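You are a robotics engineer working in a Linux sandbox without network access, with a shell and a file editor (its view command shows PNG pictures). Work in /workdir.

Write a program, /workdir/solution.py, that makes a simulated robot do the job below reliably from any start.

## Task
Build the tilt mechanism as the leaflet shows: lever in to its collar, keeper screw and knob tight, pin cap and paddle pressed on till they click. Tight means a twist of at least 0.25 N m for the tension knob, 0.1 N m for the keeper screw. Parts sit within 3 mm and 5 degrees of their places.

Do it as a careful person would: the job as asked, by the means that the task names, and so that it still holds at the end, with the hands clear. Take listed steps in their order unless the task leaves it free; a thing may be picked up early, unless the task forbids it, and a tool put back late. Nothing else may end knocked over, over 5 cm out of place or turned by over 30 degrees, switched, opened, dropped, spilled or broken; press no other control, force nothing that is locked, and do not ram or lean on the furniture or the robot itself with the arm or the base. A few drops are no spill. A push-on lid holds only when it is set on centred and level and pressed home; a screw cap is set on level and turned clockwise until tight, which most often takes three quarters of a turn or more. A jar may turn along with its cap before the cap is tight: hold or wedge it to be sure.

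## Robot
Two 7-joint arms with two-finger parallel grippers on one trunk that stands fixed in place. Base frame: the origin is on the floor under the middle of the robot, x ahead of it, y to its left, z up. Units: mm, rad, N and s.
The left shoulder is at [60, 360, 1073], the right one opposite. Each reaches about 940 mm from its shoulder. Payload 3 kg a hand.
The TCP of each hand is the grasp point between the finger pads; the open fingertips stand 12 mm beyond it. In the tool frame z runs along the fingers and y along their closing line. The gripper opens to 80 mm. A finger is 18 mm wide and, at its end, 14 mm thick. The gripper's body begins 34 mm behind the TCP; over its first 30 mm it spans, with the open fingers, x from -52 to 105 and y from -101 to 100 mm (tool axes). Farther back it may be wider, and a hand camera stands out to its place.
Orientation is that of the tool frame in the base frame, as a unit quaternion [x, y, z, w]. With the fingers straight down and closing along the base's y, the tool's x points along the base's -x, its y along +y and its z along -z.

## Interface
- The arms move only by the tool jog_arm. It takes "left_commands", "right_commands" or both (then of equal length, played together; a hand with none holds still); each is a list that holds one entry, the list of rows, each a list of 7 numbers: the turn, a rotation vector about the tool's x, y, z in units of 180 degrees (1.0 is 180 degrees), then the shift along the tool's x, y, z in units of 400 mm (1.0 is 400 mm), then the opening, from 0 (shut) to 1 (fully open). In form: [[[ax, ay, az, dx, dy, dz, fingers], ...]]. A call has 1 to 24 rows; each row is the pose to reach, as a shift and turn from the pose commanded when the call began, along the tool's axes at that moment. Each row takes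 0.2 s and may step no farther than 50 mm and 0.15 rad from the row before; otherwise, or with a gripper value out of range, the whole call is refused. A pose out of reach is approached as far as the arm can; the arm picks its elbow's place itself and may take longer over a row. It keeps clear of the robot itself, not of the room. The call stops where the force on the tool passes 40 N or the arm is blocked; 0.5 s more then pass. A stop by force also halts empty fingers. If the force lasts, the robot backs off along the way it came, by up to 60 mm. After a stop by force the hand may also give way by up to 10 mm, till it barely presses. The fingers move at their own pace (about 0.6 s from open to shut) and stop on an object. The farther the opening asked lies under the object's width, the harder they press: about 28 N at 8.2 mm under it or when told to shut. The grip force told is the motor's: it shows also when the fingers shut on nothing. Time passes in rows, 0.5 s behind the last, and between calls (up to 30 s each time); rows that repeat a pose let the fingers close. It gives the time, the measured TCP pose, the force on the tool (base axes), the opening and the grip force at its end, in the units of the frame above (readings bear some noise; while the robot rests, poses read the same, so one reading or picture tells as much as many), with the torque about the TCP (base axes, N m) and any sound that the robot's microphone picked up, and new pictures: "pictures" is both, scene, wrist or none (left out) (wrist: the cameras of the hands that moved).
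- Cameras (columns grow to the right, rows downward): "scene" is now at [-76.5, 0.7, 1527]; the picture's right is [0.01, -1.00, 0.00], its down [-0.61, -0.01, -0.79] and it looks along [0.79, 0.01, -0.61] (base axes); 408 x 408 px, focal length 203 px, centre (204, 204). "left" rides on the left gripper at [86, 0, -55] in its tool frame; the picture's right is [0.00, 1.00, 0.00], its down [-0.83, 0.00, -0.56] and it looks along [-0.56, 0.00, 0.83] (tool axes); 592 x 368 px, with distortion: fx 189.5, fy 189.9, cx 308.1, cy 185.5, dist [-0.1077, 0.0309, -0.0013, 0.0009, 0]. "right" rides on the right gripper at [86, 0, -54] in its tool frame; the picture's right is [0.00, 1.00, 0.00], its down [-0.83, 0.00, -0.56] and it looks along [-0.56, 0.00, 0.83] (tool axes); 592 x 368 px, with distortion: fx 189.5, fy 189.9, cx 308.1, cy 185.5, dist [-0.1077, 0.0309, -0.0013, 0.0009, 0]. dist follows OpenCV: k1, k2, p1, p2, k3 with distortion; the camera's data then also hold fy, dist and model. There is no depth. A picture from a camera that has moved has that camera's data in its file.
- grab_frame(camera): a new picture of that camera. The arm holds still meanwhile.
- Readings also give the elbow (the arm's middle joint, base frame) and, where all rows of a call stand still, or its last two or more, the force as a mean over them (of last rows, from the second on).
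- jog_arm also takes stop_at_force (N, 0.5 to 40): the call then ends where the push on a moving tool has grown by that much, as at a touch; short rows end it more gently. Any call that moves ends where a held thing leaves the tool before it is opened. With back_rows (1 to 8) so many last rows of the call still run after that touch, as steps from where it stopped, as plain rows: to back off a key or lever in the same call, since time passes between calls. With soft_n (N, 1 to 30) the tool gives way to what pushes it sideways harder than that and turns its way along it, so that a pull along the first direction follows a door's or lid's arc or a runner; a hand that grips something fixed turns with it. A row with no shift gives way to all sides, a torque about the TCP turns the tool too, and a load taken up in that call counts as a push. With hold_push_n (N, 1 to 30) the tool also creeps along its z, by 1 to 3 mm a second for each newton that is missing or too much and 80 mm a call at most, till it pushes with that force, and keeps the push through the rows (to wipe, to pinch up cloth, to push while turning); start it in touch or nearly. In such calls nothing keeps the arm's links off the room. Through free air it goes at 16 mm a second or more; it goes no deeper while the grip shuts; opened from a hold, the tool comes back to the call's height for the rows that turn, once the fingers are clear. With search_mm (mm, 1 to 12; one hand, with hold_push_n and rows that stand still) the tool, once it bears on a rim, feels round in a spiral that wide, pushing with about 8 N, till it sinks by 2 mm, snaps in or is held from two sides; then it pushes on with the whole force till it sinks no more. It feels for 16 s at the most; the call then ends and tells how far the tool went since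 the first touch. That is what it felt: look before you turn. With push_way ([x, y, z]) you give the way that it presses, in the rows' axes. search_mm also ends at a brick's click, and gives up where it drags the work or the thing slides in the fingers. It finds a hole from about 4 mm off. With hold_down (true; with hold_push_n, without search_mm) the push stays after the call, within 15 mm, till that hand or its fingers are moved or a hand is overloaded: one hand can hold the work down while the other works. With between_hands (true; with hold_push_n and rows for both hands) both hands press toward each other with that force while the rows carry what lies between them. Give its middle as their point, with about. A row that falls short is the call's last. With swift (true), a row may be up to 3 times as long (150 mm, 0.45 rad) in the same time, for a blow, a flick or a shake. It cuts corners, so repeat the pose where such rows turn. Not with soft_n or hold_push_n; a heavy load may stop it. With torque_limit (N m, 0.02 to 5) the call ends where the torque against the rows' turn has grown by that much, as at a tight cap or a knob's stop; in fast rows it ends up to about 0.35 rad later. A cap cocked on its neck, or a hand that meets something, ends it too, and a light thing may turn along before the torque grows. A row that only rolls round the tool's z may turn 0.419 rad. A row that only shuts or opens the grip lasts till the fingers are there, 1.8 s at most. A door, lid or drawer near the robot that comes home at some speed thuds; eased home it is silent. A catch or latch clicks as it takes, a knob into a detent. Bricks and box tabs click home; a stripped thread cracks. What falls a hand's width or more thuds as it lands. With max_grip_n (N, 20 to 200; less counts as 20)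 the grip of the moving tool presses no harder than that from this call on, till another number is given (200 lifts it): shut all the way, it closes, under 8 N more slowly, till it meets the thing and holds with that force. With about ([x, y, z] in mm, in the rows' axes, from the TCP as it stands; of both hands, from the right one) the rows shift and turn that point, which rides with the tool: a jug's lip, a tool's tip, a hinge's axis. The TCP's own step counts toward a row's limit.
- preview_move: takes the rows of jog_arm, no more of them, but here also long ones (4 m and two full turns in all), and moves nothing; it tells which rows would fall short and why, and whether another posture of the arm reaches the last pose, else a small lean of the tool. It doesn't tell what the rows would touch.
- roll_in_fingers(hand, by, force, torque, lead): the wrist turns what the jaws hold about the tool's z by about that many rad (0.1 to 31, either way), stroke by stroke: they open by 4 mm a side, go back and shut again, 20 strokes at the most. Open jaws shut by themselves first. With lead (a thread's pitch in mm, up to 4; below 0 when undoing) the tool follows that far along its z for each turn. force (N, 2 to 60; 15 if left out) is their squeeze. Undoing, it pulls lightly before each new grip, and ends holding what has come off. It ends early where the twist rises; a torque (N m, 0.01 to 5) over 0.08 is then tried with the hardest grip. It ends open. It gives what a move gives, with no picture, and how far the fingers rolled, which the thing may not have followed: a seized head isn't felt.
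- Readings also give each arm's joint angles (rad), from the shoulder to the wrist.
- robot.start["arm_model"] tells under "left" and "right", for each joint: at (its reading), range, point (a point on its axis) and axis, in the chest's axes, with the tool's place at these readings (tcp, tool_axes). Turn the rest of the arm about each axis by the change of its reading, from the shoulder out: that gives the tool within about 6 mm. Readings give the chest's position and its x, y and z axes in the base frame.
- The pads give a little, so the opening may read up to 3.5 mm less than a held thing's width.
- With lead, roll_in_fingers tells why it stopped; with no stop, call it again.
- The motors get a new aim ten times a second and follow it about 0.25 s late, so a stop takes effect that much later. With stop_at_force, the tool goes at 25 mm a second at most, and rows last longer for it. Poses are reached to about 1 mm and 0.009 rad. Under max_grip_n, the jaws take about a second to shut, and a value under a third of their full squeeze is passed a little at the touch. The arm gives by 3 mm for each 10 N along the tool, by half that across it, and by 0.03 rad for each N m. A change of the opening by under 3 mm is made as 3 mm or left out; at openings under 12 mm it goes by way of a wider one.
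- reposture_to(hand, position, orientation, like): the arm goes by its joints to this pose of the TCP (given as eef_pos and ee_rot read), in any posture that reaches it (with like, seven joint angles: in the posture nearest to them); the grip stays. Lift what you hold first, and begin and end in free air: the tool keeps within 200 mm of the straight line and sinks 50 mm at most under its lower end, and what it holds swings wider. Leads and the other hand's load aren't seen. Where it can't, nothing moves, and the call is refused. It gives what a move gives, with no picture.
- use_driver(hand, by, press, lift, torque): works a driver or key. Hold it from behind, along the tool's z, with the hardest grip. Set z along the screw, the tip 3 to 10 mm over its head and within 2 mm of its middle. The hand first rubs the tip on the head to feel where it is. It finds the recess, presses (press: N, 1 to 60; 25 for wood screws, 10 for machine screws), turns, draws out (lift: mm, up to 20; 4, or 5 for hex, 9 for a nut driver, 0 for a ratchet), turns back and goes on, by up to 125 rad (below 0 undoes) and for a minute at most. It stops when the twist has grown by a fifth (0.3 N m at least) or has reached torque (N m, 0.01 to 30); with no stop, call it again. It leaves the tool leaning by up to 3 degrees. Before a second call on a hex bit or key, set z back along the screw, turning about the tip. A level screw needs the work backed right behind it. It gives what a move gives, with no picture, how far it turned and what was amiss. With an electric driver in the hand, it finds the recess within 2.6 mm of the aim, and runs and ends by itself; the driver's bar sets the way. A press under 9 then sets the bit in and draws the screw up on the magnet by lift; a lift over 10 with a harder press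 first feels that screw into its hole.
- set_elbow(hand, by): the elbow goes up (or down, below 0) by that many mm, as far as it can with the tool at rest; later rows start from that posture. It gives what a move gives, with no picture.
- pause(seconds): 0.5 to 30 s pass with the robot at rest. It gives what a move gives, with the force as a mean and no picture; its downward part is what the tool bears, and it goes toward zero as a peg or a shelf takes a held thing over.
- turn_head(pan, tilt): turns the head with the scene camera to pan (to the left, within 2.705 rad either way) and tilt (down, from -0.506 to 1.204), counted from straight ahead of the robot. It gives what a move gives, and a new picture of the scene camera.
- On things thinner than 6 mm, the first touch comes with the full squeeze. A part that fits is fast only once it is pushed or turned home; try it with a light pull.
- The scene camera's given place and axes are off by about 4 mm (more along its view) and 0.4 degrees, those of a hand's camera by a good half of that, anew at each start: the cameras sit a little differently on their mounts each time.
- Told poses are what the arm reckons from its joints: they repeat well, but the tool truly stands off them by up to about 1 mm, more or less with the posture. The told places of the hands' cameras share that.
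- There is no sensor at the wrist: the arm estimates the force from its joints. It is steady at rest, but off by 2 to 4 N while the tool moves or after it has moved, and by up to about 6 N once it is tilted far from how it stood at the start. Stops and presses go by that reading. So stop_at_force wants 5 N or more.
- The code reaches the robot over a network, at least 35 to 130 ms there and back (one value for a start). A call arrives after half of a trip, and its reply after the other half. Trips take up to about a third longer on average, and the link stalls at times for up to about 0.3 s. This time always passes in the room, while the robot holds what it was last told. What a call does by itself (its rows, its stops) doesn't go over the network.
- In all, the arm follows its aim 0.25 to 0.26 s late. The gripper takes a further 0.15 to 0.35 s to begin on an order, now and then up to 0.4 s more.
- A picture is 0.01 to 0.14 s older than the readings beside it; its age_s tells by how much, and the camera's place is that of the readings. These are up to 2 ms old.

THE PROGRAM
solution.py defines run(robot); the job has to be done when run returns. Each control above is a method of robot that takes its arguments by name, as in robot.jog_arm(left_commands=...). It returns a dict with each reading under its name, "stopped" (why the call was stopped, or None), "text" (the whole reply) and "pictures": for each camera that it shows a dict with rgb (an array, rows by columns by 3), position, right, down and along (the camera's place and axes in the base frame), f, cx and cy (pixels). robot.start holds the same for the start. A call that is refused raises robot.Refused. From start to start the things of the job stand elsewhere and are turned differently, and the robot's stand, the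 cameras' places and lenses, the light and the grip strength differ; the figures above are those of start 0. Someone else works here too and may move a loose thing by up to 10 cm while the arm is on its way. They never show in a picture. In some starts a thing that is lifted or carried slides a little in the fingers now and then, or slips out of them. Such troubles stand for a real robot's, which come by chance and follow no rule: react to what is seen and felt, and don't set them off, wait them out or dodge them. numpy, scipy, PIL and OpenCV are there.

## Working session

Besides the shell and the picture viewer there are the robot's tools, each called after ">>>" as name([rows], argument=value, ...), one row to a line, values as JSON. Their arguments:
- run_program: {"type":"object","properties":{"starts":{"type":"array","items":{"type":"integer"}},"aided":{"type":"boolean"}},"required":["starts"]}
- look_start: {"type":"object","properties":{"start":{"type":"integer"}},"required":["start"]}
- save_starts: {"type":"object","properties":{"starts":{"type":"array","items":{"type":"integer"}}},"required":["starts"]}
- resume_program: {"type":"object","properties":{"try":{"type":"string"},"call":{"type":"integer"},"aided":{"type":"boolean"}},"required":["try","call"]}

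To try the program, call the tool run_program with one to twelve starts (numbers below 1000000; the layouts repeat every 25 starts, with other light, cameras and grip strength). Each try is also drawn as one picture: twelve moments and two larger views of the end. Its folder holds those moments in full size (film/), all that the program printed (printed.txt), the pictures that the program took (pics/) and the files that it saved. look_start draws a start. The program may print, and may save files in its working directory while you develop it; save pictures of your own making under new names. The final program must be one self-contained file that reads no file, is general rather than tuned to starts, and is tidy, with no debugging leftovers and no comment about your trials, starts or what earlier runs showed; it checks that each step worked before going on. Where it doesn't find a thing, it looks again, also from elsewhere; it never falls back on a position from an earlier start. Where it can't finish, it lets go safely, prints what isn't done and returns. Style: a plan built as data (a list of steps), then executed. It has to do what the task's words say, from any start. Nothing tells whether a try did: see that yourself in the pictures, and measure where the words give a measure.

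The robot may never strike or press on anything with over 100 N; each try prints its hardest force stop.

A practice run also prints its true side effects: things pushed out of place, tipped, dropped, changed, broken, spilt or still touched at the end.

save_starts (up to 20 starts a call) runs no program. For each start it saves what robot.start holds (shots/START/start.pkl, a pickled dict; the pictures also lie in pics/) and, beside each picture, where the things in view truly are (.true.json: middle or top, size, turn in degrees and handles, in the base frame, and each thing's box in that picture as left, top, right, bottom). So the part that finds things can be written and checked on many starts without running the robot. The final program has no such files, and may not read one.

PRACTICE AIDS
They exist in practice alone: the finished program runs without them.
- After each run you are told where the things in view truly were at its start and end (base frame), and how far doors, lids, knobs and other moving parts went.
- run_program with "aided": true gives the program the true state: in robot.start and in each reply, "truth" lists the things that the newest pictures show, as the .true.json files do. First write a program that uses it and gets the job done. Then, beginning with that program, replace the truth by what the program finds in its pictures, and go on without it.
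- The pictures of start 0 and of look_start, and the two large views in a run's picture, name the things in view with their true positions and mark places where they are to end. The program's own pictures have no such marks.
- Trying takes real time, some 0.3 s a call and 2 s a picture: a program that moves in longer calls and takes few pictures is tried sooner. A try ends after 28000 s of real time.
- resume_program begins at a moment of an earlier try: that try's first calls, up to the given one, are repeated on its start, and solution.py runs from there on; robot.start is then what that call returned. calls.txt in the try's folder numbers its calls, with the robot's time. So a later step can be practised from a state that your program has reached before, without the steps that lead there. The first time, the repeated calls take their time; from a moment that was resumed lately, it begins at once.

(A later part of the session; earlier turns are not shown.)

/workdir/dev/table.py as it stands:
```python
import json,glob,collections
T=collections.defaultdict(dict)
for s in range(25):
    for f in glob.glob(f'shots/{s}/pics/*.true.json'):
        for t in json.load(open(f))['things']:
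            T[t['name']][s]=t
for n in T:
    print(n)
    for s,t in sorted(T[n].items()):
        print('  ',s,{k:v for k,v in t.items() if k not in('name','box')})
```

```bash
cd /workdir && cat dev/exp1.py dev/build.sh dev/view.py dev/mont.py dev/camlib.py; cat runs/007_start19/printed.txt | cut -c1-220 | head -70; ls runs runs/007_start19
```

```text
def run(robot):
    L,R=Hand(robot,'left'),Hand(robot,'right'); L.other,R.other=R,L
    np.set_printoptions(precision=2,suppress=True,linewidth=160)
    R.line(shift(480,-420,1050)@DOWN)
    plate=shift(790,140,749)
    shots=[]
    for az,el in((0,56),(-50,50),(50,50),(-90,56),(90,56),(0,40),(0,75)):
        tool=turn(Z,az)@turn(Y,el-56)@DOWN; cam=tool@L.lens
        goal=shift(np.array([770,140,790])-cam[:3,2]*200-cam[:3,3])@tool
        r=L.line(goal); e=[inv(goal)@L.pose]
        for k in range(3):
            L.line(goal,rest=k); e.append(inv(goal)@L.pose)
        print(az,el,[ (x[:3,3].round(1).tolist(),round(norm(rotvec(x)),2)) for x in e])
        s=L.look(); shots.append(s); print('  lens',(inv(s.tool)@s.told)[:3,3],rotvec(inv(L.lens)@inv(s.tool)@s.told), L.arm.strain([goal]),L.joints)
    find_pads(L,shots); print(L.mount); calibrate(L,shots); print('pads',L.mount)
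    for s in shots:
        f=fit(SHAPES['plate'],plate,[s],(5,5,5,0,0,2),axes=plate); print(f.pose[:3,3],round(heading(f.pose),2),round(f.support,2))
    p=calibrate(L,shots,plate); print('both',L.mount,p[:3,3])
    for s in shots:
        f=fit(SHAPES['plate'],plate,[s],(5,5,5,0,0,2),axes=plate); print(f.pose[:3,3],round(heading(f.pose),2),round(f.support,2))
    goal=shift(720,200,930)@DOWN; L.line(goal); L.settle(goal)
    for d in ((.3,0,0),(-.3,0,0),(0,.3,0),(0,-.5,0),(0,0,-.5),(1,0,0),(0,0,0),(0,0,0)):
        a=L.pose; L.rows([shift(d)@a]); print(d,(L.pose-a)[:3,3],L.force)
    r=L.fingers(0); print(r['text'], r.keys())
    r=L.line(shift(0,0,-5)@L.pose,pictures='wrist'); print(r['text'][-300:],r['pictures'].keys())
#!/bin/sh
# build.sh [extra files]: concatenates src/*.py and the extras into solution.py
cd /workdir; cat src/*.py "$@" > solution.py; python3 -m py_compile solution.py
import sys; sys.path.insert(0,'/workdir/dev')
from camlib import *
from PIL import ImageDraw
def virt(p,T,size,N=400,gamma=0.6):
    """virtual pinhole looking at T, upright, size mm across at T"""
    o=np.array(p['position']);d=np.array(T,float)-o;D=np.linalg.norm(d);d/=D
    r=np.cross(d,[0,0,1.]); 
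    if np.linalg.norm(r)<.2: r=-np.array(p['right']); r=r-d*(r@d)
    r/=np.linalg.norm(r);dn=np.cross(d,r)
    im=ortho(p,np.array(T)-(r+dn)*size/2,r,dn,N,N,size/N,cv2.INTER_LANCZOS4)
    return (255*(im/255.)**gamma).astype(np.uint8)
def sheet(ims,cols,out,labels=None):
    h,w=ims[0].shape[:2];M=Image.new('RGB',(w*cols,h*((len(ims)+cols-1)//cols)))
    for k,i in enumerate(ims):
        M.paste(Image.fromarray(i),(k%cols*w,k//cols*h))
        if labels: ImageDraw.Draw(M).text((k%cols*w+3,k//cols*h+3),str(labels[k]),fill=(255,255,0))
    M.save(out)
def grid(p,o,ex,ey,xr,yr,sc=4,gamma=0.55,step=10):
    """plane through o; ex to the right, ey up; ranges in mm"""
    o=np.array(o,float);ex=np.array(ex,float);ey=np.array(ey,float)
    W,H=int((xr[1]-xr[0])*sc),int((yr[1]-yr[0])*sc)
    im=ortho(p,o+ex*xr[0]+ey*yr[1],ex,-ey,W,H,1/sc,cv2.INTER_LANCZOS4)
    im=(255*(im/255.)**gamma).astype(np.uint8); I=Image.fromarray(im); d=ImageDraw.Draw(I)
    for x in range(int(np.ceil(xr[0]/step))*step,int(xr[1])+1,step):
        X=(x-xr[0])*sc
        if x%(2*step)==0: d.text((X-6,H-12),str(x),fill=(255,255,0))
        for y in range(int(np.ceil(yr[0]/step))*step,int(yr[1])+1,step):
            Y=(yr[1]-y)*sc; d.rectangle((X-.5,Y-.5,X+.5,Y+.5),fill=(0,255,0))
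    for y in range(int(np.ceil(yr[0]/step))*step,int(yr[1])+1,step): d.text((1,(yr[1]-y)*sc-5),str(y),fill=(255,255,0))
    return np.array(I)
def stack(ims,out,cols=1):
    h=max(i.shape[0] for i in ims);w=max(i.shape[1] for i in ims)
    sheet([np.pad(i,((0,h-i.shape[0]),(0,w-i.shape[1]),(0,0))) for i in ims],cols,out)
import sys,glob
from PIL import Image,ImageDraw
# usage: mont.py out cols scale crop(l,t,r,b or -) files...
out,cols,sc,crop=sys.argv[1],int(sys.argv[2]),float(sys.argv[3]),sys.argv[4]
ims=[]
for f in sys.argv[5:]:
    im=Image.open(f).convert('RGB')
    if crop!='-': im=im.crop(tuple(map(int,crop.split(','))))
    if 'left' in f.split('/')[-1] or 'right' in f.split('/')[-1]: im=im.rotate(180)
    im=im.resize((int(im.width*sc),int(im.height*sc)),Image.BICUBIC)
    ImageDraw.Draw(im).text((3,3),f.split('/')[-1][:-4],fill=(255,255,0))
    ims.append(im)
w=max(i.width for i in ims);h=max(i.height for i in ims)
M=Image.new('RGB',(w*cols,h*((len(ims)+cols-1)//cols)))
for k,i in enumerate(ims): M.paste(i,(k%cols*w,k//cols*h))
M.save(out)
import numpy as np, json, cv2
from PIL import Image
def load(path):
    path=path.replace('.png','').replace('.json','')
    d=json.load(open(path+'.json')); d['rgb']=np.array(Image.open(path+'.png').convert('RGB')); return d
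def axes(p): return np.array([p['right'],p['down'],p['along']],float)
def proj(p,X):
    X=np.asarray(X,float); c=(X-np.array(p['position']))@axes(p).T
    z=np.maximum(c[...,2],1e-3); x=c[...,0]/z; y=c[...,1]/z
    k1,k2,p1,p2,k3=p.get('dist',[0]*5); r2=x*x+y*y; d=1+k1*r2+k2*r2*r2+k3*r2**3
    xd=x*d+2*p1*x*y+p2*(r2+2*x*x); yd=y*d+p1*(r2+2*y*y)+2*p2*x*y
    return np.stack([p['f']*xd+p['cx'],p.get('fy',p['f'])*yd+p['cy']],-1)
def ray(p,uv):
    uv=np.asarray(uv,float); xd=(uv[...,0]-p['cx'])/p['f']; yd=(uv[...,1]-p['cy'])/p.get('fy',p['f'])
    k1,k2,p1,p2,k3=p.get('dist',[0]*5); x,y=xd.copy(),yd.copy()
    for _ in range(30):
        r2=x*x+y*y; d=1+k1*r2+k2*r2*r2+k3*r2**3
        x,y=(xd-2*p1*x*y-p2*(r2+2*x*x))/d,(yd-p1*(r2+2*y*y)-2*p2*x*y)/d
    v=np.stack([x,y,np.ones_like(x)],-1)@axes(p)
    return v/np.linalg.norm(v,axis=-1,keepdims=True)
def tri(obs):
    A=np.zeros((3,3));b=np.zeros(3)
    for p,uv in obs:
        d=ray(p,uv);M=np.eye(3)-np.outer(d,d);A+=M;b+=M@np.array(p['position'])
    return np.linalg.solve(A,b)
def onz(p,uv,z):
    d=ray(p,uv);o=np.array(p['position']);return o+d*((z-o[2])/d[...,2])[...,None]
def ortho(p,o,ex,ey,W,H,res,interp=cv2.INTER_CUBIC):
    u,v=np.meshgrid(np.arange(W)*res,np.arange(H)*res)
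    X=np.array(o,float)+u[...,None]*np.array(ex,float)+v[...,None]*np.array(ey,float)
    m=proj(p,X).astype(np.float32)
    return cv2.remap(p['rgb'],m[...,0],m[...,1],interp)
0 56 [([1.0, 0.0, -1.0], np.float64(0.16)), ([-0.9, -0.3, 0.9], np.float64(0.0)), ([0.5, -0.2, -0.3], np.float64(0.0)), ([-0.9, 0.8, -0.1], np.float64(0.0))]
  lens [ 86.5   0.2 -54.3] [ 0.01  0.03 -0.01] (array([0.04]), array([[ 0.4 ,  0.71, -0.11,  1.47,  0.09,  0.97,  0.26]])) [ 0.19  0.71  0.15  1.47 -0.12  0.97  0.37]
-50 50 [([-0.1, -1.3, 0.1], np.float64(0.31)), ([0.4, 0.8, 0.4], np.float64(0.43)), ([-0.5, 0.2, 0.2], np.float64(0.21)), ([0.8, -0.3, -0.8], np.float64(0.47))]
  lens [ 85.78  -0.35 -54.28] [-0.01  0.04 -0.04] (array([0.07]), array([[ 0.12,  0.66,  0.17,  1.6 , -0.06,  0.8 , -0.58]])) [-0.01  0.67  0.33  1.61 -0.2   0.81 -0.5 ]
50 50 [([0.3, -0.7, -0.0], np.float64(0.39)), ([-0.4, 0.2, 0.1], np.float64(0.25)), ([-0.1, 0.3, 0.2], np.float64(0.33)), ([0.1, -0.6, 0.1], np.float64(0.4))]
  lens [ 86.16   0.12 -54.54] [ 0.09  0.05 -0.06] (array([0.16]), array([[ 0.36,  0.73,  0.01,  1.45, -0.14,  0.93,  1.32]])) [ 0.42  0.73 -0.07  1.45 -0.06  0.93  1.27]
-90 56 [([0.3, -0.5, 0.2], np.float64(0.16)), ([0.3, -0.1, -0.3], np.float64(0.36)), ([-0.6, 0.0, -0.7], np.float64(0.54)), ([0.1, -0.1, 0.2], np.float64(0.16))]
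  lens [ 85.6   -0.34 -54.3 ] [-0.01  0.05  0.03] (array([0.13]), array([[ 0.26,  0.77,  0.01,  1.36, -0.01,  1.01, -1.3 ]])) [-0.01  0.81  0.38  1.35 -0.32  1.04 -1.15]
90 56 [([-4.3, 0.0, -0.3], np.float64(15.28)), ([-4.2, 0.1, -0.1], np.float64(15.28)), ([-4.2, 0.1, -0.1], np.float64(15.28)), ([-4.2, 0.1, -0.1], np.float64(15.28))]
  lens [ 85.54   0.4  -54.33] [0.12 0.03 0.02] (array([1.61]), array([[ 0.35,  0.83, -0.02,  1.26,  0.02,  1.06,  1.89]])) [-0.38  1.55  1.64  1.18 -1.58  1.64 -3.64]
0 40 [([-56.6, -22.1, 4.2], np.float64(106.14)), ([-56.6, -22.0, 4.2], np.float64(106.14)), ([-56.6, -22.0, 4.2], np.float64(106.14)), ([-56.6, -22.0, 4.2], np.float64(106.14))]
  lens [ 85.54   0.4  -54.33] [0.12 0.03 0.02] (array([0.04]), array([[ 0.51,  0.56, -0.19,  1.87,  0.  ,  0.46,  0.36]])) [-0.38  1.55  1.64  1.18 -1.58  1.64 -3.64]
0 75 [([10.2, -22.0, 6.1], np.float64(106.45)), ([10.2, -22.0, 6.1], np.float64(106.45)), ([10.2, -22.0, 6.1], np.float64(106.45)), ([10.2, -22.1, 6.1], np.float64(106.45))]
  lens [ 85.44   0.37 -54.33] [0.12 0.03 0.02] (array([inf]), array([[ 0.24,  1.2 ,  0.11,  0.54, -0.  ,  1.69,  0.29]])) [-0.38  1.55  1.64  1.18 -1.58  1.64 -3.64]
[1.  0.5 1.5 0.  0.  0. ]
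pads [ 1.1   0.19  1.3  -0.03 -0.05 -0.16]
[790.49 139.85 747.37] 0.04 0.55
[790.35 139.   747.15] 0.05 0.48
[790.67 140.2  747.34] 0.03 0.52
[789.79 139.12 747.36] 0.11 0.61
[790.05 140.62 747.22] 0.03 0.59
[790.03 140.62 747.2 ] 0.03 0.59
[790.05 140.63 747.2 ] 0.03 0.58
both [ 0.64  0.18  0.85  0.09  0.1  -0.2 ] [790.01 139.9  747.42]
[789.87 139.99 747.33] 0.15 0.55
[790.   139.56 747.16] 0.16 0.48
[790.15 139.87 747.2 ] 0.13 0.51
[789.99 139.8  747.55] 0.21 0.6
[790.07 140.08 747.34] 0.13 0.58
[790.06 140.08 747.32] 0.13 0.58
[790.07 140.09 747.32] 0.13 0.56
(0.3, 0, 0) [0. 0. 0.] [-0.2 -0.1  0.2]
(-0.3, 0, 0) [-0.2  0.  -0.1] [ 1.4  0.7 -0.6]
(0, 0.3, 0) [0.1 0.1 0.1] [ 1.2  0.8 -0.3]
(0, -0.5, 0) [ 0.  -0.1  0. ] [ 1.3  0.8 -0.7]
(0, 0, -0.5) [0. 0. 0.] [ 1.   0.8 -0.4]
(1, 0, 0) [ 1.1  0.2 -1. ] [-0.3  1.8 -1. ]
(0, 0, 0) [0. 0. 0.] [-0.1  1.7 -1. ]
(0, 0, 0) [0. 0. 0.] [-0.1  1.8 -1. ]
clock: 52.4
left_eef_pos: [770.8, 118.4, 900.1]
left_ee_rot: [0.795, -0.607, -0.001, 0.001]
left_force: [-0.1, 1.7, -1.0]
left_mean force: [-0.11, 1.69, -1.03]
left_moment: [-0.2, 0.01, 0.12]
left_opening: 0.0
left_grasp_force: 33.6
left_joint angles: [-0.377, 1.536, 1.607, 1.176, -1.55, 1.62, -3.644]
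left_elbow: [384.0, 400.0, 1086.7]
right_eef_pos: [479.8, -419.9, 1049.9]
right_ee_rot: [0.0, 1.0, 0.0, 0.0]
right_force: [-0.6, 0.3, -0.7]
right_mean force: [-0.6, 0.33, -0.63]
right_moment: [0.03, -0.08, -0.15]
right_opening: 80.0
right_grasp_force: 0.2
right_joint angles: [0.021, -0.353, -0.155, 2.499, -0.065, 0.993, -0.091]
right_elbow: [27.0, -373.1, 1397.9]
left joints allow a turn about the tool's z of: [0.0, -5.585]
chest position: [-0.1, -0.0, 1073.0]
chest axes: [[1.0, 0.0, 0.0], [0.0, 1.0, 0.0], [0.0, 0.0, 1.0]]
head pan, tilt: [0.082, 0.714] dict_keys(['stopped', 'text', 'clock', 'left_eef_pos', 'left_ee_rot', 'left_force', 'left_mean force', 'left_moment', 'left_opening', 'left_grasp_force', 'left_joint angles', 'left_elbow', 
ht_joint angles: [0.021, -0.353, -0.155, 2.499, -0.065, 0.993, -0.091]
right_elbow: [27.0, -373.1, 1397.9]
left joints allow a turn about the tool's z of: [0.0, -5.585]
chest position: [-0.1, -0.0, 1073.0]
chest axes: [[1.0, 0.0, 0.0], [0.0, 1.0, 0.0], [0.0, 0.0, 1.0]]
head pan, tilt: [0.082, 0.714] dict_keys(['left'])
runs:
002_start1
003_start0
004_start0
005_start19
006_start19
007_start19

runs/007_start19:
calls.txt
film
film.png
pics
printed.txt
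solution.py
```

View /workdir/tmp/leaf2.png

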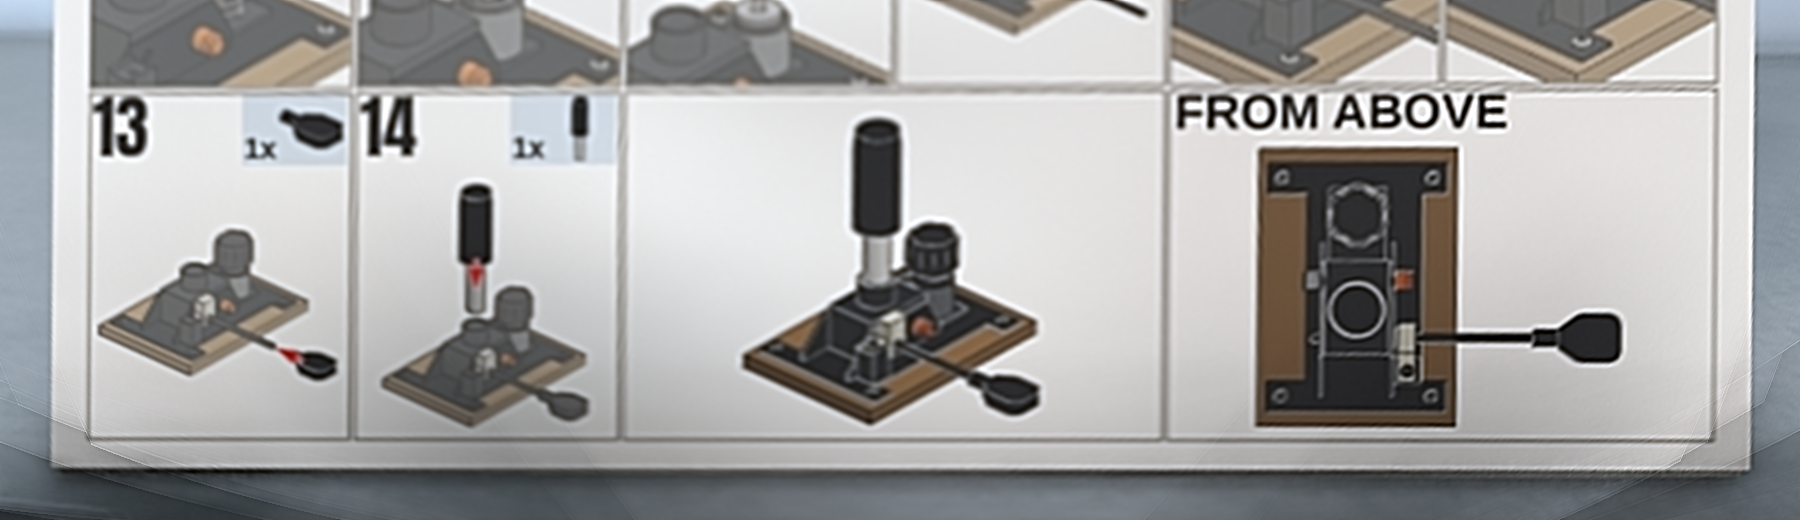

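View /workdir/start0/pics/000_scene.png

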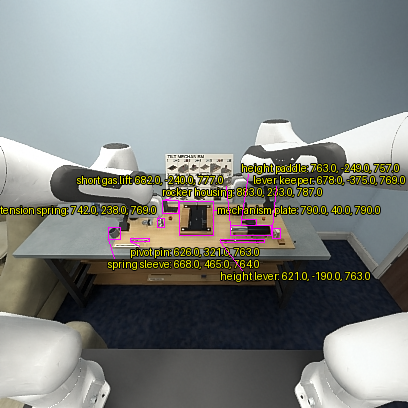

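View /workdir/tmp/leaf.png

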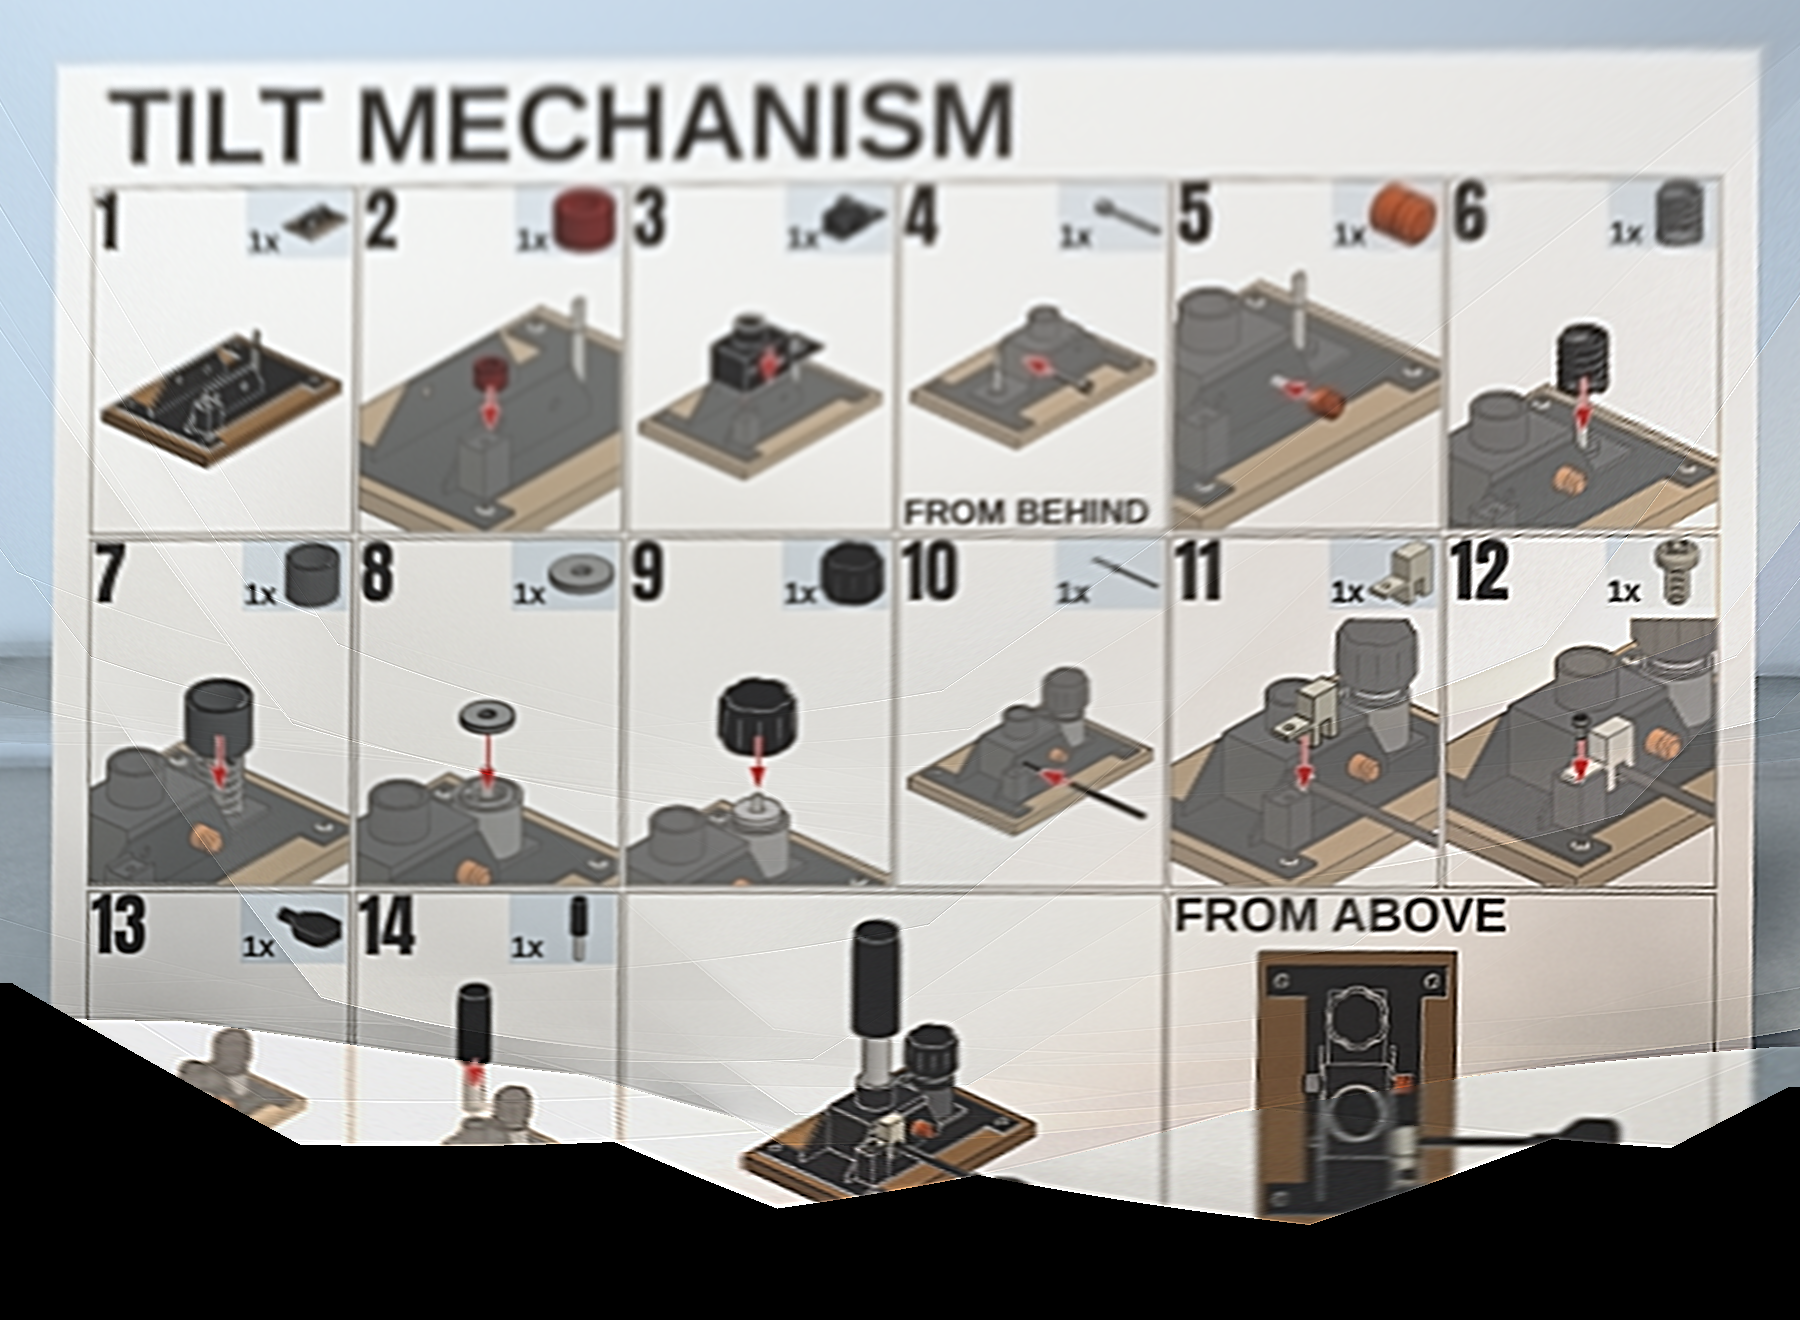

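```bash
cd /workdir && ls tmp shots/0 shots/0/pics; python3 dev/table.py | head -60; cat shots/0/pics/000_scene.true.json | head -c 1800
```

```text
shots/0:
pics
start.pkl

shots/0/pics:
000_left.json
000_left.png
000_left.true.json
000_right.json
000_right.png
000_right.true.json
000_scene.json
000_scene.png
000_scene.true.json

tmp:
a.png
b.png
leaf.npy
leaf.png
leaf2.npy
leaf2.png
plate.pkl
plate2.pkl
mechanism plate
   0 {'centre': [790.0, 40.0, 790.0], 'size': [176.0, 250.0, 82.0], 'yaw': -90.0, 'tilt': 0, 'foot_top_z': [749.0, 831.0]}
   1 {'centre': [787.0, 156.0, 790.0], 'size': [176.0, 250.0, 82.0], 'yaw': -91.0, 'tilt': 0, 'foot_top_z': [749.0, 831.0]}
   2 {'centre': [798.0, 141.0, 790.0], 'size': [176.0, 250.0, 82.0], 'yaw': -89.0, 'tilt': 0, 'foot_top_z': [749.0, 831.0]}
   3 {'centre': [778.0, 61.0, 790.0], 'size': [176.0, 250.0, 82.0], 'yaw': 86.0, 'tilt': 0, 'foot_top_z': [749.0, 831.0]}
   4 {'centre': [797.0, 143.0, 790.0], 'size': [176.0, 250.0, 82.0], 'yaw': -89.0, 'tilt': 0, 'foot_top_z': [749.0, 831.0]}
   5 {'centre': [801.0, 56.0, 790.0], 'size': [176.0, 250.0, 82.0], 'yaw': 90.0, 'tilt': 0, 'foot_top_z': [749.0, 831.0]}
   6 {'centre': [790.0, 90.0, 790.0], 'size': [176.0, 250.0, 82.0], 'yaw': -90.0, 'tilt': 0, 'foot_top_z': [749.0, 831.0]}
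   7 {'centre': [790.0, 40.0, 790.0], 'size': [176.0, 250.0, 82.0], 'yaw': -90.0, 'tilt': 0, 'foot_top_z': [749.0, 831.0]}
   8 {'centre': [822.0, 128.0, 790.0], 'size': [176.0, 250.0, 82.0], 'yaw': -91.0, 'tilt': 0, 'foot_top_z': [749.0, 831.0]}
   9 {'centre': [790.0, 90.0, 790.0], 'size': [176.0, 250.0, 82.0], 'yaw': -90.0, 'tilt': 0, 'foot_top_z': [749.0, 831.0]}
   10 {'centre': [838.0, 19.0, 790.0], 'size': [176.0, 250.0, 82.0], 'yaw': -170.0, 'tilt': 0, 'foot_top_z': [749.0, 831.0]}
   11 {'centre': [855.0, 19.0, 790.0], 'size': [176.0, 250.0, 82.0], 'yaw': 176.0, 'tilt': 0, 'foot_top_z': [749.0, 831.0]}
   12 {'centre': [790.0, 90.0, 790.0], 'size': [176.0, 250.0, 82.0], 'yaw': -90.0, 'tilt': 0, 'foot_top_z': [749.0, 831.0]}
   13 {'centre': [791.0, 23.0, 790.0], 'size': [176.0, 250.0, 82.0], 'yaw': 5.0, 'tilt': 0, 'foot_top_z': [749.0, 831.0]}
   14 {'centre': [790.0, 40.0, 790.0], 'size': [176.0, 250.0, 82.0], 'yaw': -90.0, 'tilt': 0, 'foot_top_z': [749.0, 831.0]}
   15 {'centre': [793.0, 48.0, 790.0], 'size': [176.0, 250.0, 82.0], 'yaw': -91.0, 'tilt': 0, 'foot_top_z': [749.0, 831.0]}
   16 {'centre': [792.0, 48.0, 790.0], 'size': [176.0, 250.0, 82.0], 'yaw': -91.0, 'tilt': 0, 'foot_top_z': [749.0, 831.0]}
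   17 {'centre': [711.0, 31.0, 790.0], 'size': [176.0, 250.0, 82.0], 'yaw': 81.0, 'tilt': 0, 'foot_top_z': [749.0, 831.0]}
   18 {'centre': [790.0, 40.0, 790.0], 'size': [176.0, 250.0, 82.0], 'yaw': -90.0, 'tilt': 0, 'foot_top_z': [749.0, 831.0]}
   19 {'centre': [790.0, 140.0, 790.0], 'size': [176.0, 250.0, 82.0], 'yaw': -90.0, 'tilt': 0, 'foot_top_z': [749.0, 831.0]}
rubber stop
   0 {'centre': [793.0, 190.0, 756.0], 'size': [22.0, 21.0, 14.0], 'yaw': -55.0, 'tilt': 0, 'foot_top_z': [749.0, 763.0]}
   1 {'centre': [672.0, 409.0, 756.0], 'size': [22.0, 21.0, 14.0], 'yaw': 87.0, 'tilt': 0, 'foot_top_z': [749.0, 763.0]}
   2 {'centre': [837.0, 315.0, 756.0], 'size': [22.0, 21.0, 14.0], 'yaw': -48.0, 'tilt': 0, 'foot_top_z': [749.0, 763.0]}
   3 {'centre': [829.0, 363.0, 756.0], 'size': [22.0, 21.0, 14.0], 'yaw': 136.0, 'tilt': 0, 'foot_top_z': [749.0, 763.0]}
   4 {'centre': [677.0, 261.0, 756.0], 'size': [22.0, 21.0, 14.0], 'yaw': -46.0, 'tilt': 0, 'foot_top_z': [749.0, 763.0]}
   5 {'centre': [872.0, 332.0, 756.0], 'size': [22.0, 21.0, 14.0], 'yaw': 140.0, 'tilt': 0, 'foot_top_z': [749.0, 763.0]}
   6 {'centre': [666.0, 316.0, 756.0], 'size': [22.0, 21.0, 14.0], 'yaw': -2.0, 'tilt': 0, 'foot_top_z': [749.0, 763.0]}
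   7 {'centre': [875.0, 160.0, 756.0], 'size': [22.0, 21.0, 14.0], 'yaw': -20.0, 'tilt': 0, 'foot_top_z': [749.0, 763.0]}
   8 {'centre': [822.0, 295.0, 756.0], 'size': [22.0, 21.0, 14.0], 'yaw': -95.0, 'tilt': 0, 'foot_top_z': [749.0, 763.0]}
   9 {'centre': [687.0, 220.0, 756.0], 'size': [22.0, 21.0, 14.0], 'yaw': -64.0, 'tilt': 0, 'foot_top_z': [749.0, 763.0]}
   10 {'centre': [656.0, 120.0, 756.0], 'size': [22.0, 21.0, 14.0], 'yaw': -17.0, 'tilt': 0, 'foot_top_z': [749.0, 763.0]}
   11 {'centre': [703.0, 32.0, 756.0], 'size': [22.0, 21.0, 14.0], 'yaw': 122.0, 'tilt': 0, 'foot_top_z': [749.0, 763.0]}
   12 {'centre': [642.0, 159.0, 756.0], 'size': [22.0, 21.0, 14.0], 'yaw': -94.0, 'tilt': 0, 'foot_top_z': [749.0, 763.0]}
   13 {'centre': [814.0, 234.0, 756.0], 'size': [22.0, 21.0, 14.0], 'yaw': 87.0, 'tilt': 0, 'foot_top_z': [749.0, 763.0]}
   14 {'centre': [760.0, 224.0, 756.0], 'size': [22.0, 21.0, 14.0], 'yaw': -109.0, 'tilt': 0, 'foot_top_z': [749.0, 763.0]}
   15 {'centre': [813.0, 368.0, 756.0], 'size': [22.0, 21.0, 14.0], 'yaw': 93.0, 'tilt': 0, 'foot_top_z': [749.0, 763.0]}
   16 {'centre': [796.0, 278.0, 756.0], 'size': [22.0, 21.0, 14.0], 'yaw': -77.0, 'tilt': 0, 'foot_top_z': [749.0, 763.0]}
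   17 {'centre': [680.0, 279.0, 756.0], 'size': [22.0, 21.0, 14.0], 'yaw': -88.0, 'tilt': 0, 'foot_top_z': [749.0, 763.0]}
   18 {'centre': [798.0, 346.0, 756.0], 'size': [22.0, 21.0, 14.0], 'yaw': -2.0, 'tilt': 0, 'foot_top_z': [749.0, 763.0]}
   19 {'centre': [664.0, 470.0, 756.0], 'size': [22.0, 21.0, 14.0], 'yaw': -90.0, 'tilt': 0, 'foot_top_z': [749.0, 763.0]}
rocker housing
   0 {'centre': [883.0, 233.0, 787.0], 'size': [58.0, 150.0, 77.0], 'yaw': 175.0, 'tilt': 0, 'foot_top_z': [749.0, 826.0]}
   1 {'centre': [745.0, 308.0, 787.0], 'size': [58.0, 150.0, 77.0], 'yaw': -94.0, 'tilt': 0, 'foot_top_z': [749.0, 826.0]}
   2 {'centre': [701.0, 299.0, 787.0], 'size': [58.0, 150.0, 77.0], 'yaw': -89.0, 'tilt': 0, 'foot_top_z': [749.0, 826.0]}
   3 {'centre': [701.0, 205.0, 787.0], 'size': [58.0, 150.0, 77.0], 'yaw': -91.0, 'tilt': 0, 'foot_top_z': [749.0, 826.0]}
   4 {'centre': [711.0, 320.0, 787.0], 'size': [58.0, 150.0, 77.0], 'yaw': -89.0, 'tilt': 0, 'foot_top_z': [749.0, 826.0]}
   5 {'centre': [704.0, 193.0, 787.0], 'size': [58.0, 150.0, 77.0], 'yaw': -91.0, 'tilt': 0, 'foot_top_z': [749.0, 826.0]}
   6 {'centre': [695.0, 250.0, 787.0], 'size': [58.0, 150.0, 77.0], 'yaw': -90.0, 'tilt': 0, 'foot_top_z': [749.0, 826.0]}
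   7 {'centre': [728.0, 210.0, 787.0], 'size': [58.0, 150.0, 77.0], 'yaw': -120.0, 'tilt': 0, 'foot_top_z': [749.0, 826.0]}
   8 {'centre': [695.0, 300.0, 787.0], 'size': [58.0, 150.0, 77.0], 'yaw': -90.0, 'tilt': 0, 'foot_top_z': [749.0, 826.0]}
   9 {'centre': [858.0, 242.0, 787.0], 'size': [58.0, 150.0, 77.0], 'yaw': -96.0, 'tilt': 0, 'foot_top_z': [749.0, 826.0]}
   10 {'centre': [695.0, 200.0, 787.0], 'size': [58.0, 150.0, 77.0], 'yaw': -90.0, 'tilt': 0, 'foot_top_z': [749.0, 826.0]}
   11 {'centre': [656.0, 186.0, 787.0], 'size': [58.0, 150.0, 77.0], 'yaw': -102.0, 'tilt': 0, 'foot_top_z': [749.0, 826.0]}
   12 {'centre': [695.0, 250.0, 787.0], 'size': [58.0, 150.0, 77.0], 'yaw': -90.0, 'tilt': 0, 'foot_top_z': [749.0, 826.0]}
   13 {'centre': [695.0, 200.0, 787.0], 'size': [58.0, 150.0, 77.0], 'yaw': -90.0, 'tilt': 0, 'foot_top_z': [749.0, 826.0]}
   14 {'centre': [638.0, 183.0, 787.0], 'size': [58.0, 150.0, 77.0], 'yaw': 90.0, 'tilt': 0, 'foot_top_z': [749.0, 826.0]}
   15 {'centre': [838.0, 200.0, 787.0], 'size': [58.0, 150.0, 77.0], 'yaw': -80.0, 'tilt': 0, 'foot_top_z': [749.0, 826.0]}
   16 {'centre': [700.0, 210.0, 787.0], 'size': [58.0, 150.0, 77.0], 'yaw': -91.0, 'tilt': 0, 'foot_top_z': [749.0, 826.0]}
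{"time_s": 0.0, "things": [{"name": "mechanism plate", "centre": [790.0, 40.0, 790.0], "size": [176.0, 250.0, 82.0], "yaw": -90.0, "tilt": 0, "foot_top_z": [749.0, 831.0], "box": [179, 201, 213, 235]}, {"name": "rubber stop", "centre": [793.0, 190.0, 756.0], "size": [22.0, 21.0, 14.0], "yaw": -55.0, "tilt": 0, "foot_top_z": [749.0, 763.0]}, {"name": "rocker housing", "centre": [883.0, 233.0, 787.0], "size": [58.0, 150.0, 77.0], "yaw": 175.0, "tilt": 0, "foot_top_z": [749.0, 826.0], "box": [162, 200, 178, 213]}, {"name": "pivot pin", "centre": [626.0, 321.0, 763.0], "size": [16.0, 16.0, 92.0], "yaw": -180.0, "tilt": 90, "foot_top_z": [754.0, 772.0], "box": [130, 238, 149, 241]}, {"name": "tension spring", "centre": [742.0, 238.0, 769.0], "size": [35.0, 33.0, 40.0], "yaw": -172.0, "tilt": 0, "foot_top_z": [749.0, 789.0], "box": [157, 218, 164, 227]}, {"name": "spring sleeve", "centre": [668.0, 465.0, 764.0], "size": [46.0, 46.0, 37.0], "yaw": -113.0, "tilt": 16, "foot_top_z": [738.0, 790.0], "box": [108, 227, 120, 239]}, {"name": "spring washer", "centre": [755.0, 325.0, 758.0], "size": [35.0, 33.0, 5.0], "yaw": -90.0, "tilt": 0, "foot_top_z": [756.0, 761.0]}, {"name": "height lever", "centre": [621.0, -190.0, 763.0], "size": [18.0, 18.0, 220.0], "yaw": -180.0, "tilt": 90, "foot_top_z": [752.0, 773.0], "box": [220, 239, 264, 242]}, {"name": "lever keeper", "centre": [678.0, -375.0, 769.0], "size": [15.0, 52.0, 40.0], "yaw": 100.0, "tilt": 0, "foot_top_z": [749.0, 789.0], "box": [272, 228, 280, 238]}, {"name": "short gas lift", "centre": [682.0, -240.0, 777.0], "size": [50.0, 49.0, 200.0], "yaw": 0.0, "tilt": 90, "foot_top_z": [752.0, 802.0], "box": [230, 225, 271, 235]}, {"name": "pin cap", "centre": [793.0, -341.0, 757.0], "size": [17.0, 17.0, 17.0], "yaw": -54.0, "tilt"Traceback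 (most recent call last):
  File "/workdir/dev/table.py", line 10, in <module>
    print('  ',s,{k:v for k,v in t.items() if k not in('name','box')})
    ~~~~~^^^^^^^^^^^^^^^^^^^^^^^^^^^^^^^^^^^^^^^^^^^^^^^^^^^^^^^^^^^^^
BrokenPipeError: [Errno 32] Broken pipe
```

```bash
cd /workdir && ls runs/005_start19/pics/*.png | sed 's#.*/##' | tr '\n' ' ' | cut -c1-1500; python3 dev/mont.py tmp/a.png 3 1.0 - runs/005_start19/pics/{004,012,032,039,053,060,074,083,097}_*.png; cat runs/007_start19/calls.txt | head -20
```

```text
000_left.png 000_right.png 000_scene.png 004_left.png 006_left.png 008_left.png 010_left.png 013_left.png 015_left.png 017_left.png 020_left.png 024_left.png 026_left.png 028_left.png 032_left.png 034_left.png 037_left.png 039_left.png 041_left.png 044_left.png 046_left.png 048_left.png 051_left.png 053_left.png 055_left.png 058_left.png 060_left.png 062_left.png 065_left.png 067_left.png 069_left.png 072_left.png 074_left.png 076_left.png 079_left.png 083_right.png 085_right.png 087_right.png 090_right.png 092_right.png 095_right.png 097_right.png 099_right.png 102_right.png 104_right.png 106_right.png 109_right.png 111_right.png 113_right.png 116_right.png 118_right.png 120_right.png 123_right.png 125_right.png 127_right.png 130_right.png 132_right.png 134_right.png 137_right.png 139_right.png 141_right.png 143_right.png 
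1 2.2 s jog_arm
2 4.5 s jog_arm
3 5.3 s jog_arm
4 6.2 s jog_arm
5 7.4 s jog_arm
6 7.4 s grab_frame
7 9.4 s jog_arm
8 10.2 s jog_arm
9 11.1 s jog_arm
10 12.3 s jog_arm
11 12.3 s grab_frame
12 15.7 s jog_arm
13 16.4 s jog_arm
14 17.4 s jog_arm
15 18.6 s jog_arm
16 18.6 s grab_frame
17 23.0 s jog_arm
18 23.7 s jog_arm
19 24.7 s jog_arm
20 25.9 s jog_armTraceback (most recent call last):
  File "/workdir/dev/mont.py", line 7, in <module>
    im=Image.open(f).convert('RGB')
       ~~~~~~~~~~^^^
    fp = builtins.open(filename, "rb")
FileNotFoundError: [Errno 2] No such file or directory: 'runs/005_start19/pics/012_*.png'
```

View /workdir/tmp/a.png

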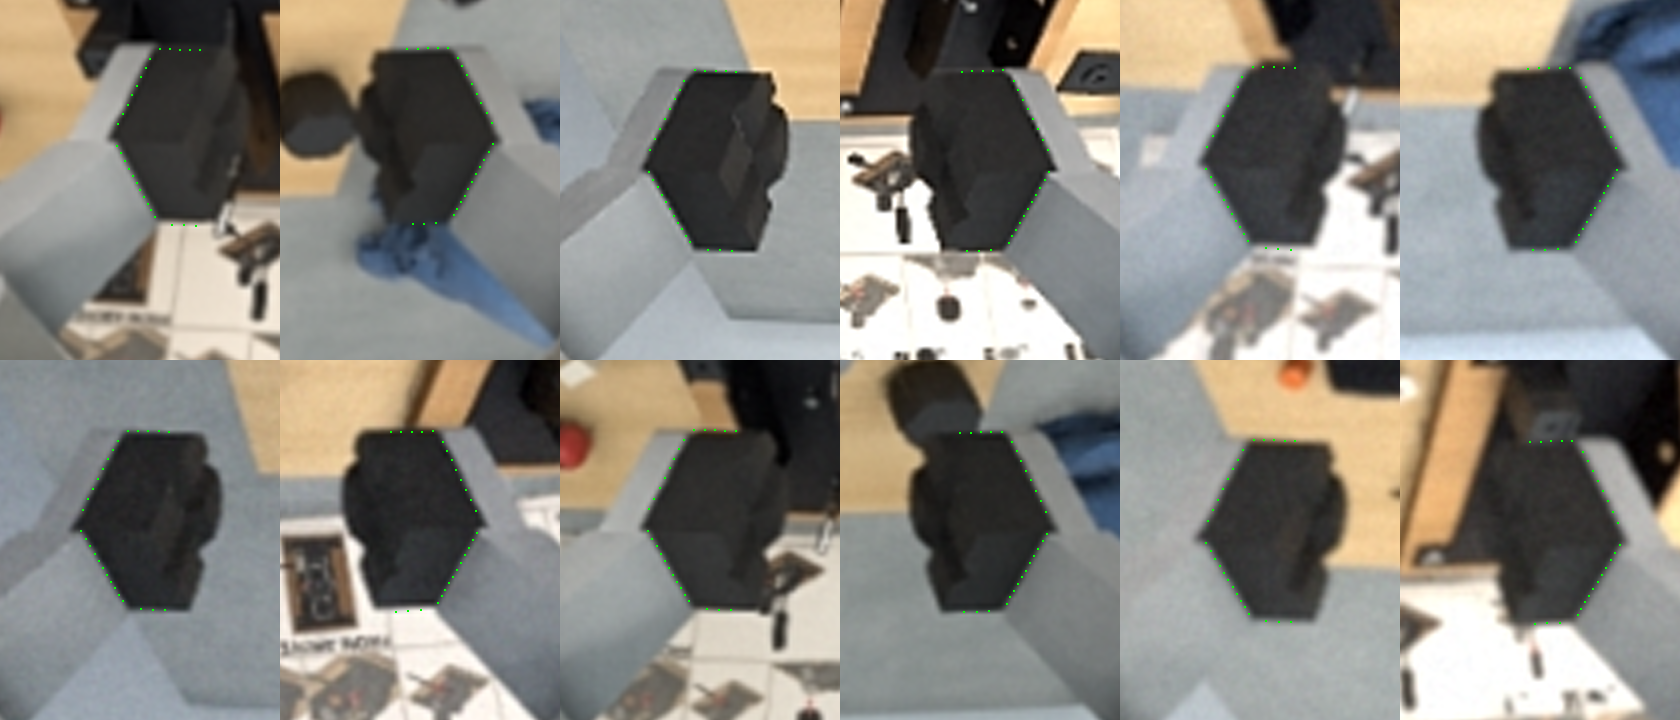

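```bash
cd /workdir && python3 dev/mont.py tmp/a.png 3 1.0 - runs/005_start19/pics/{004,013,032,039,053,060,074,083,097}_*.png
```

```text
(no output)
```

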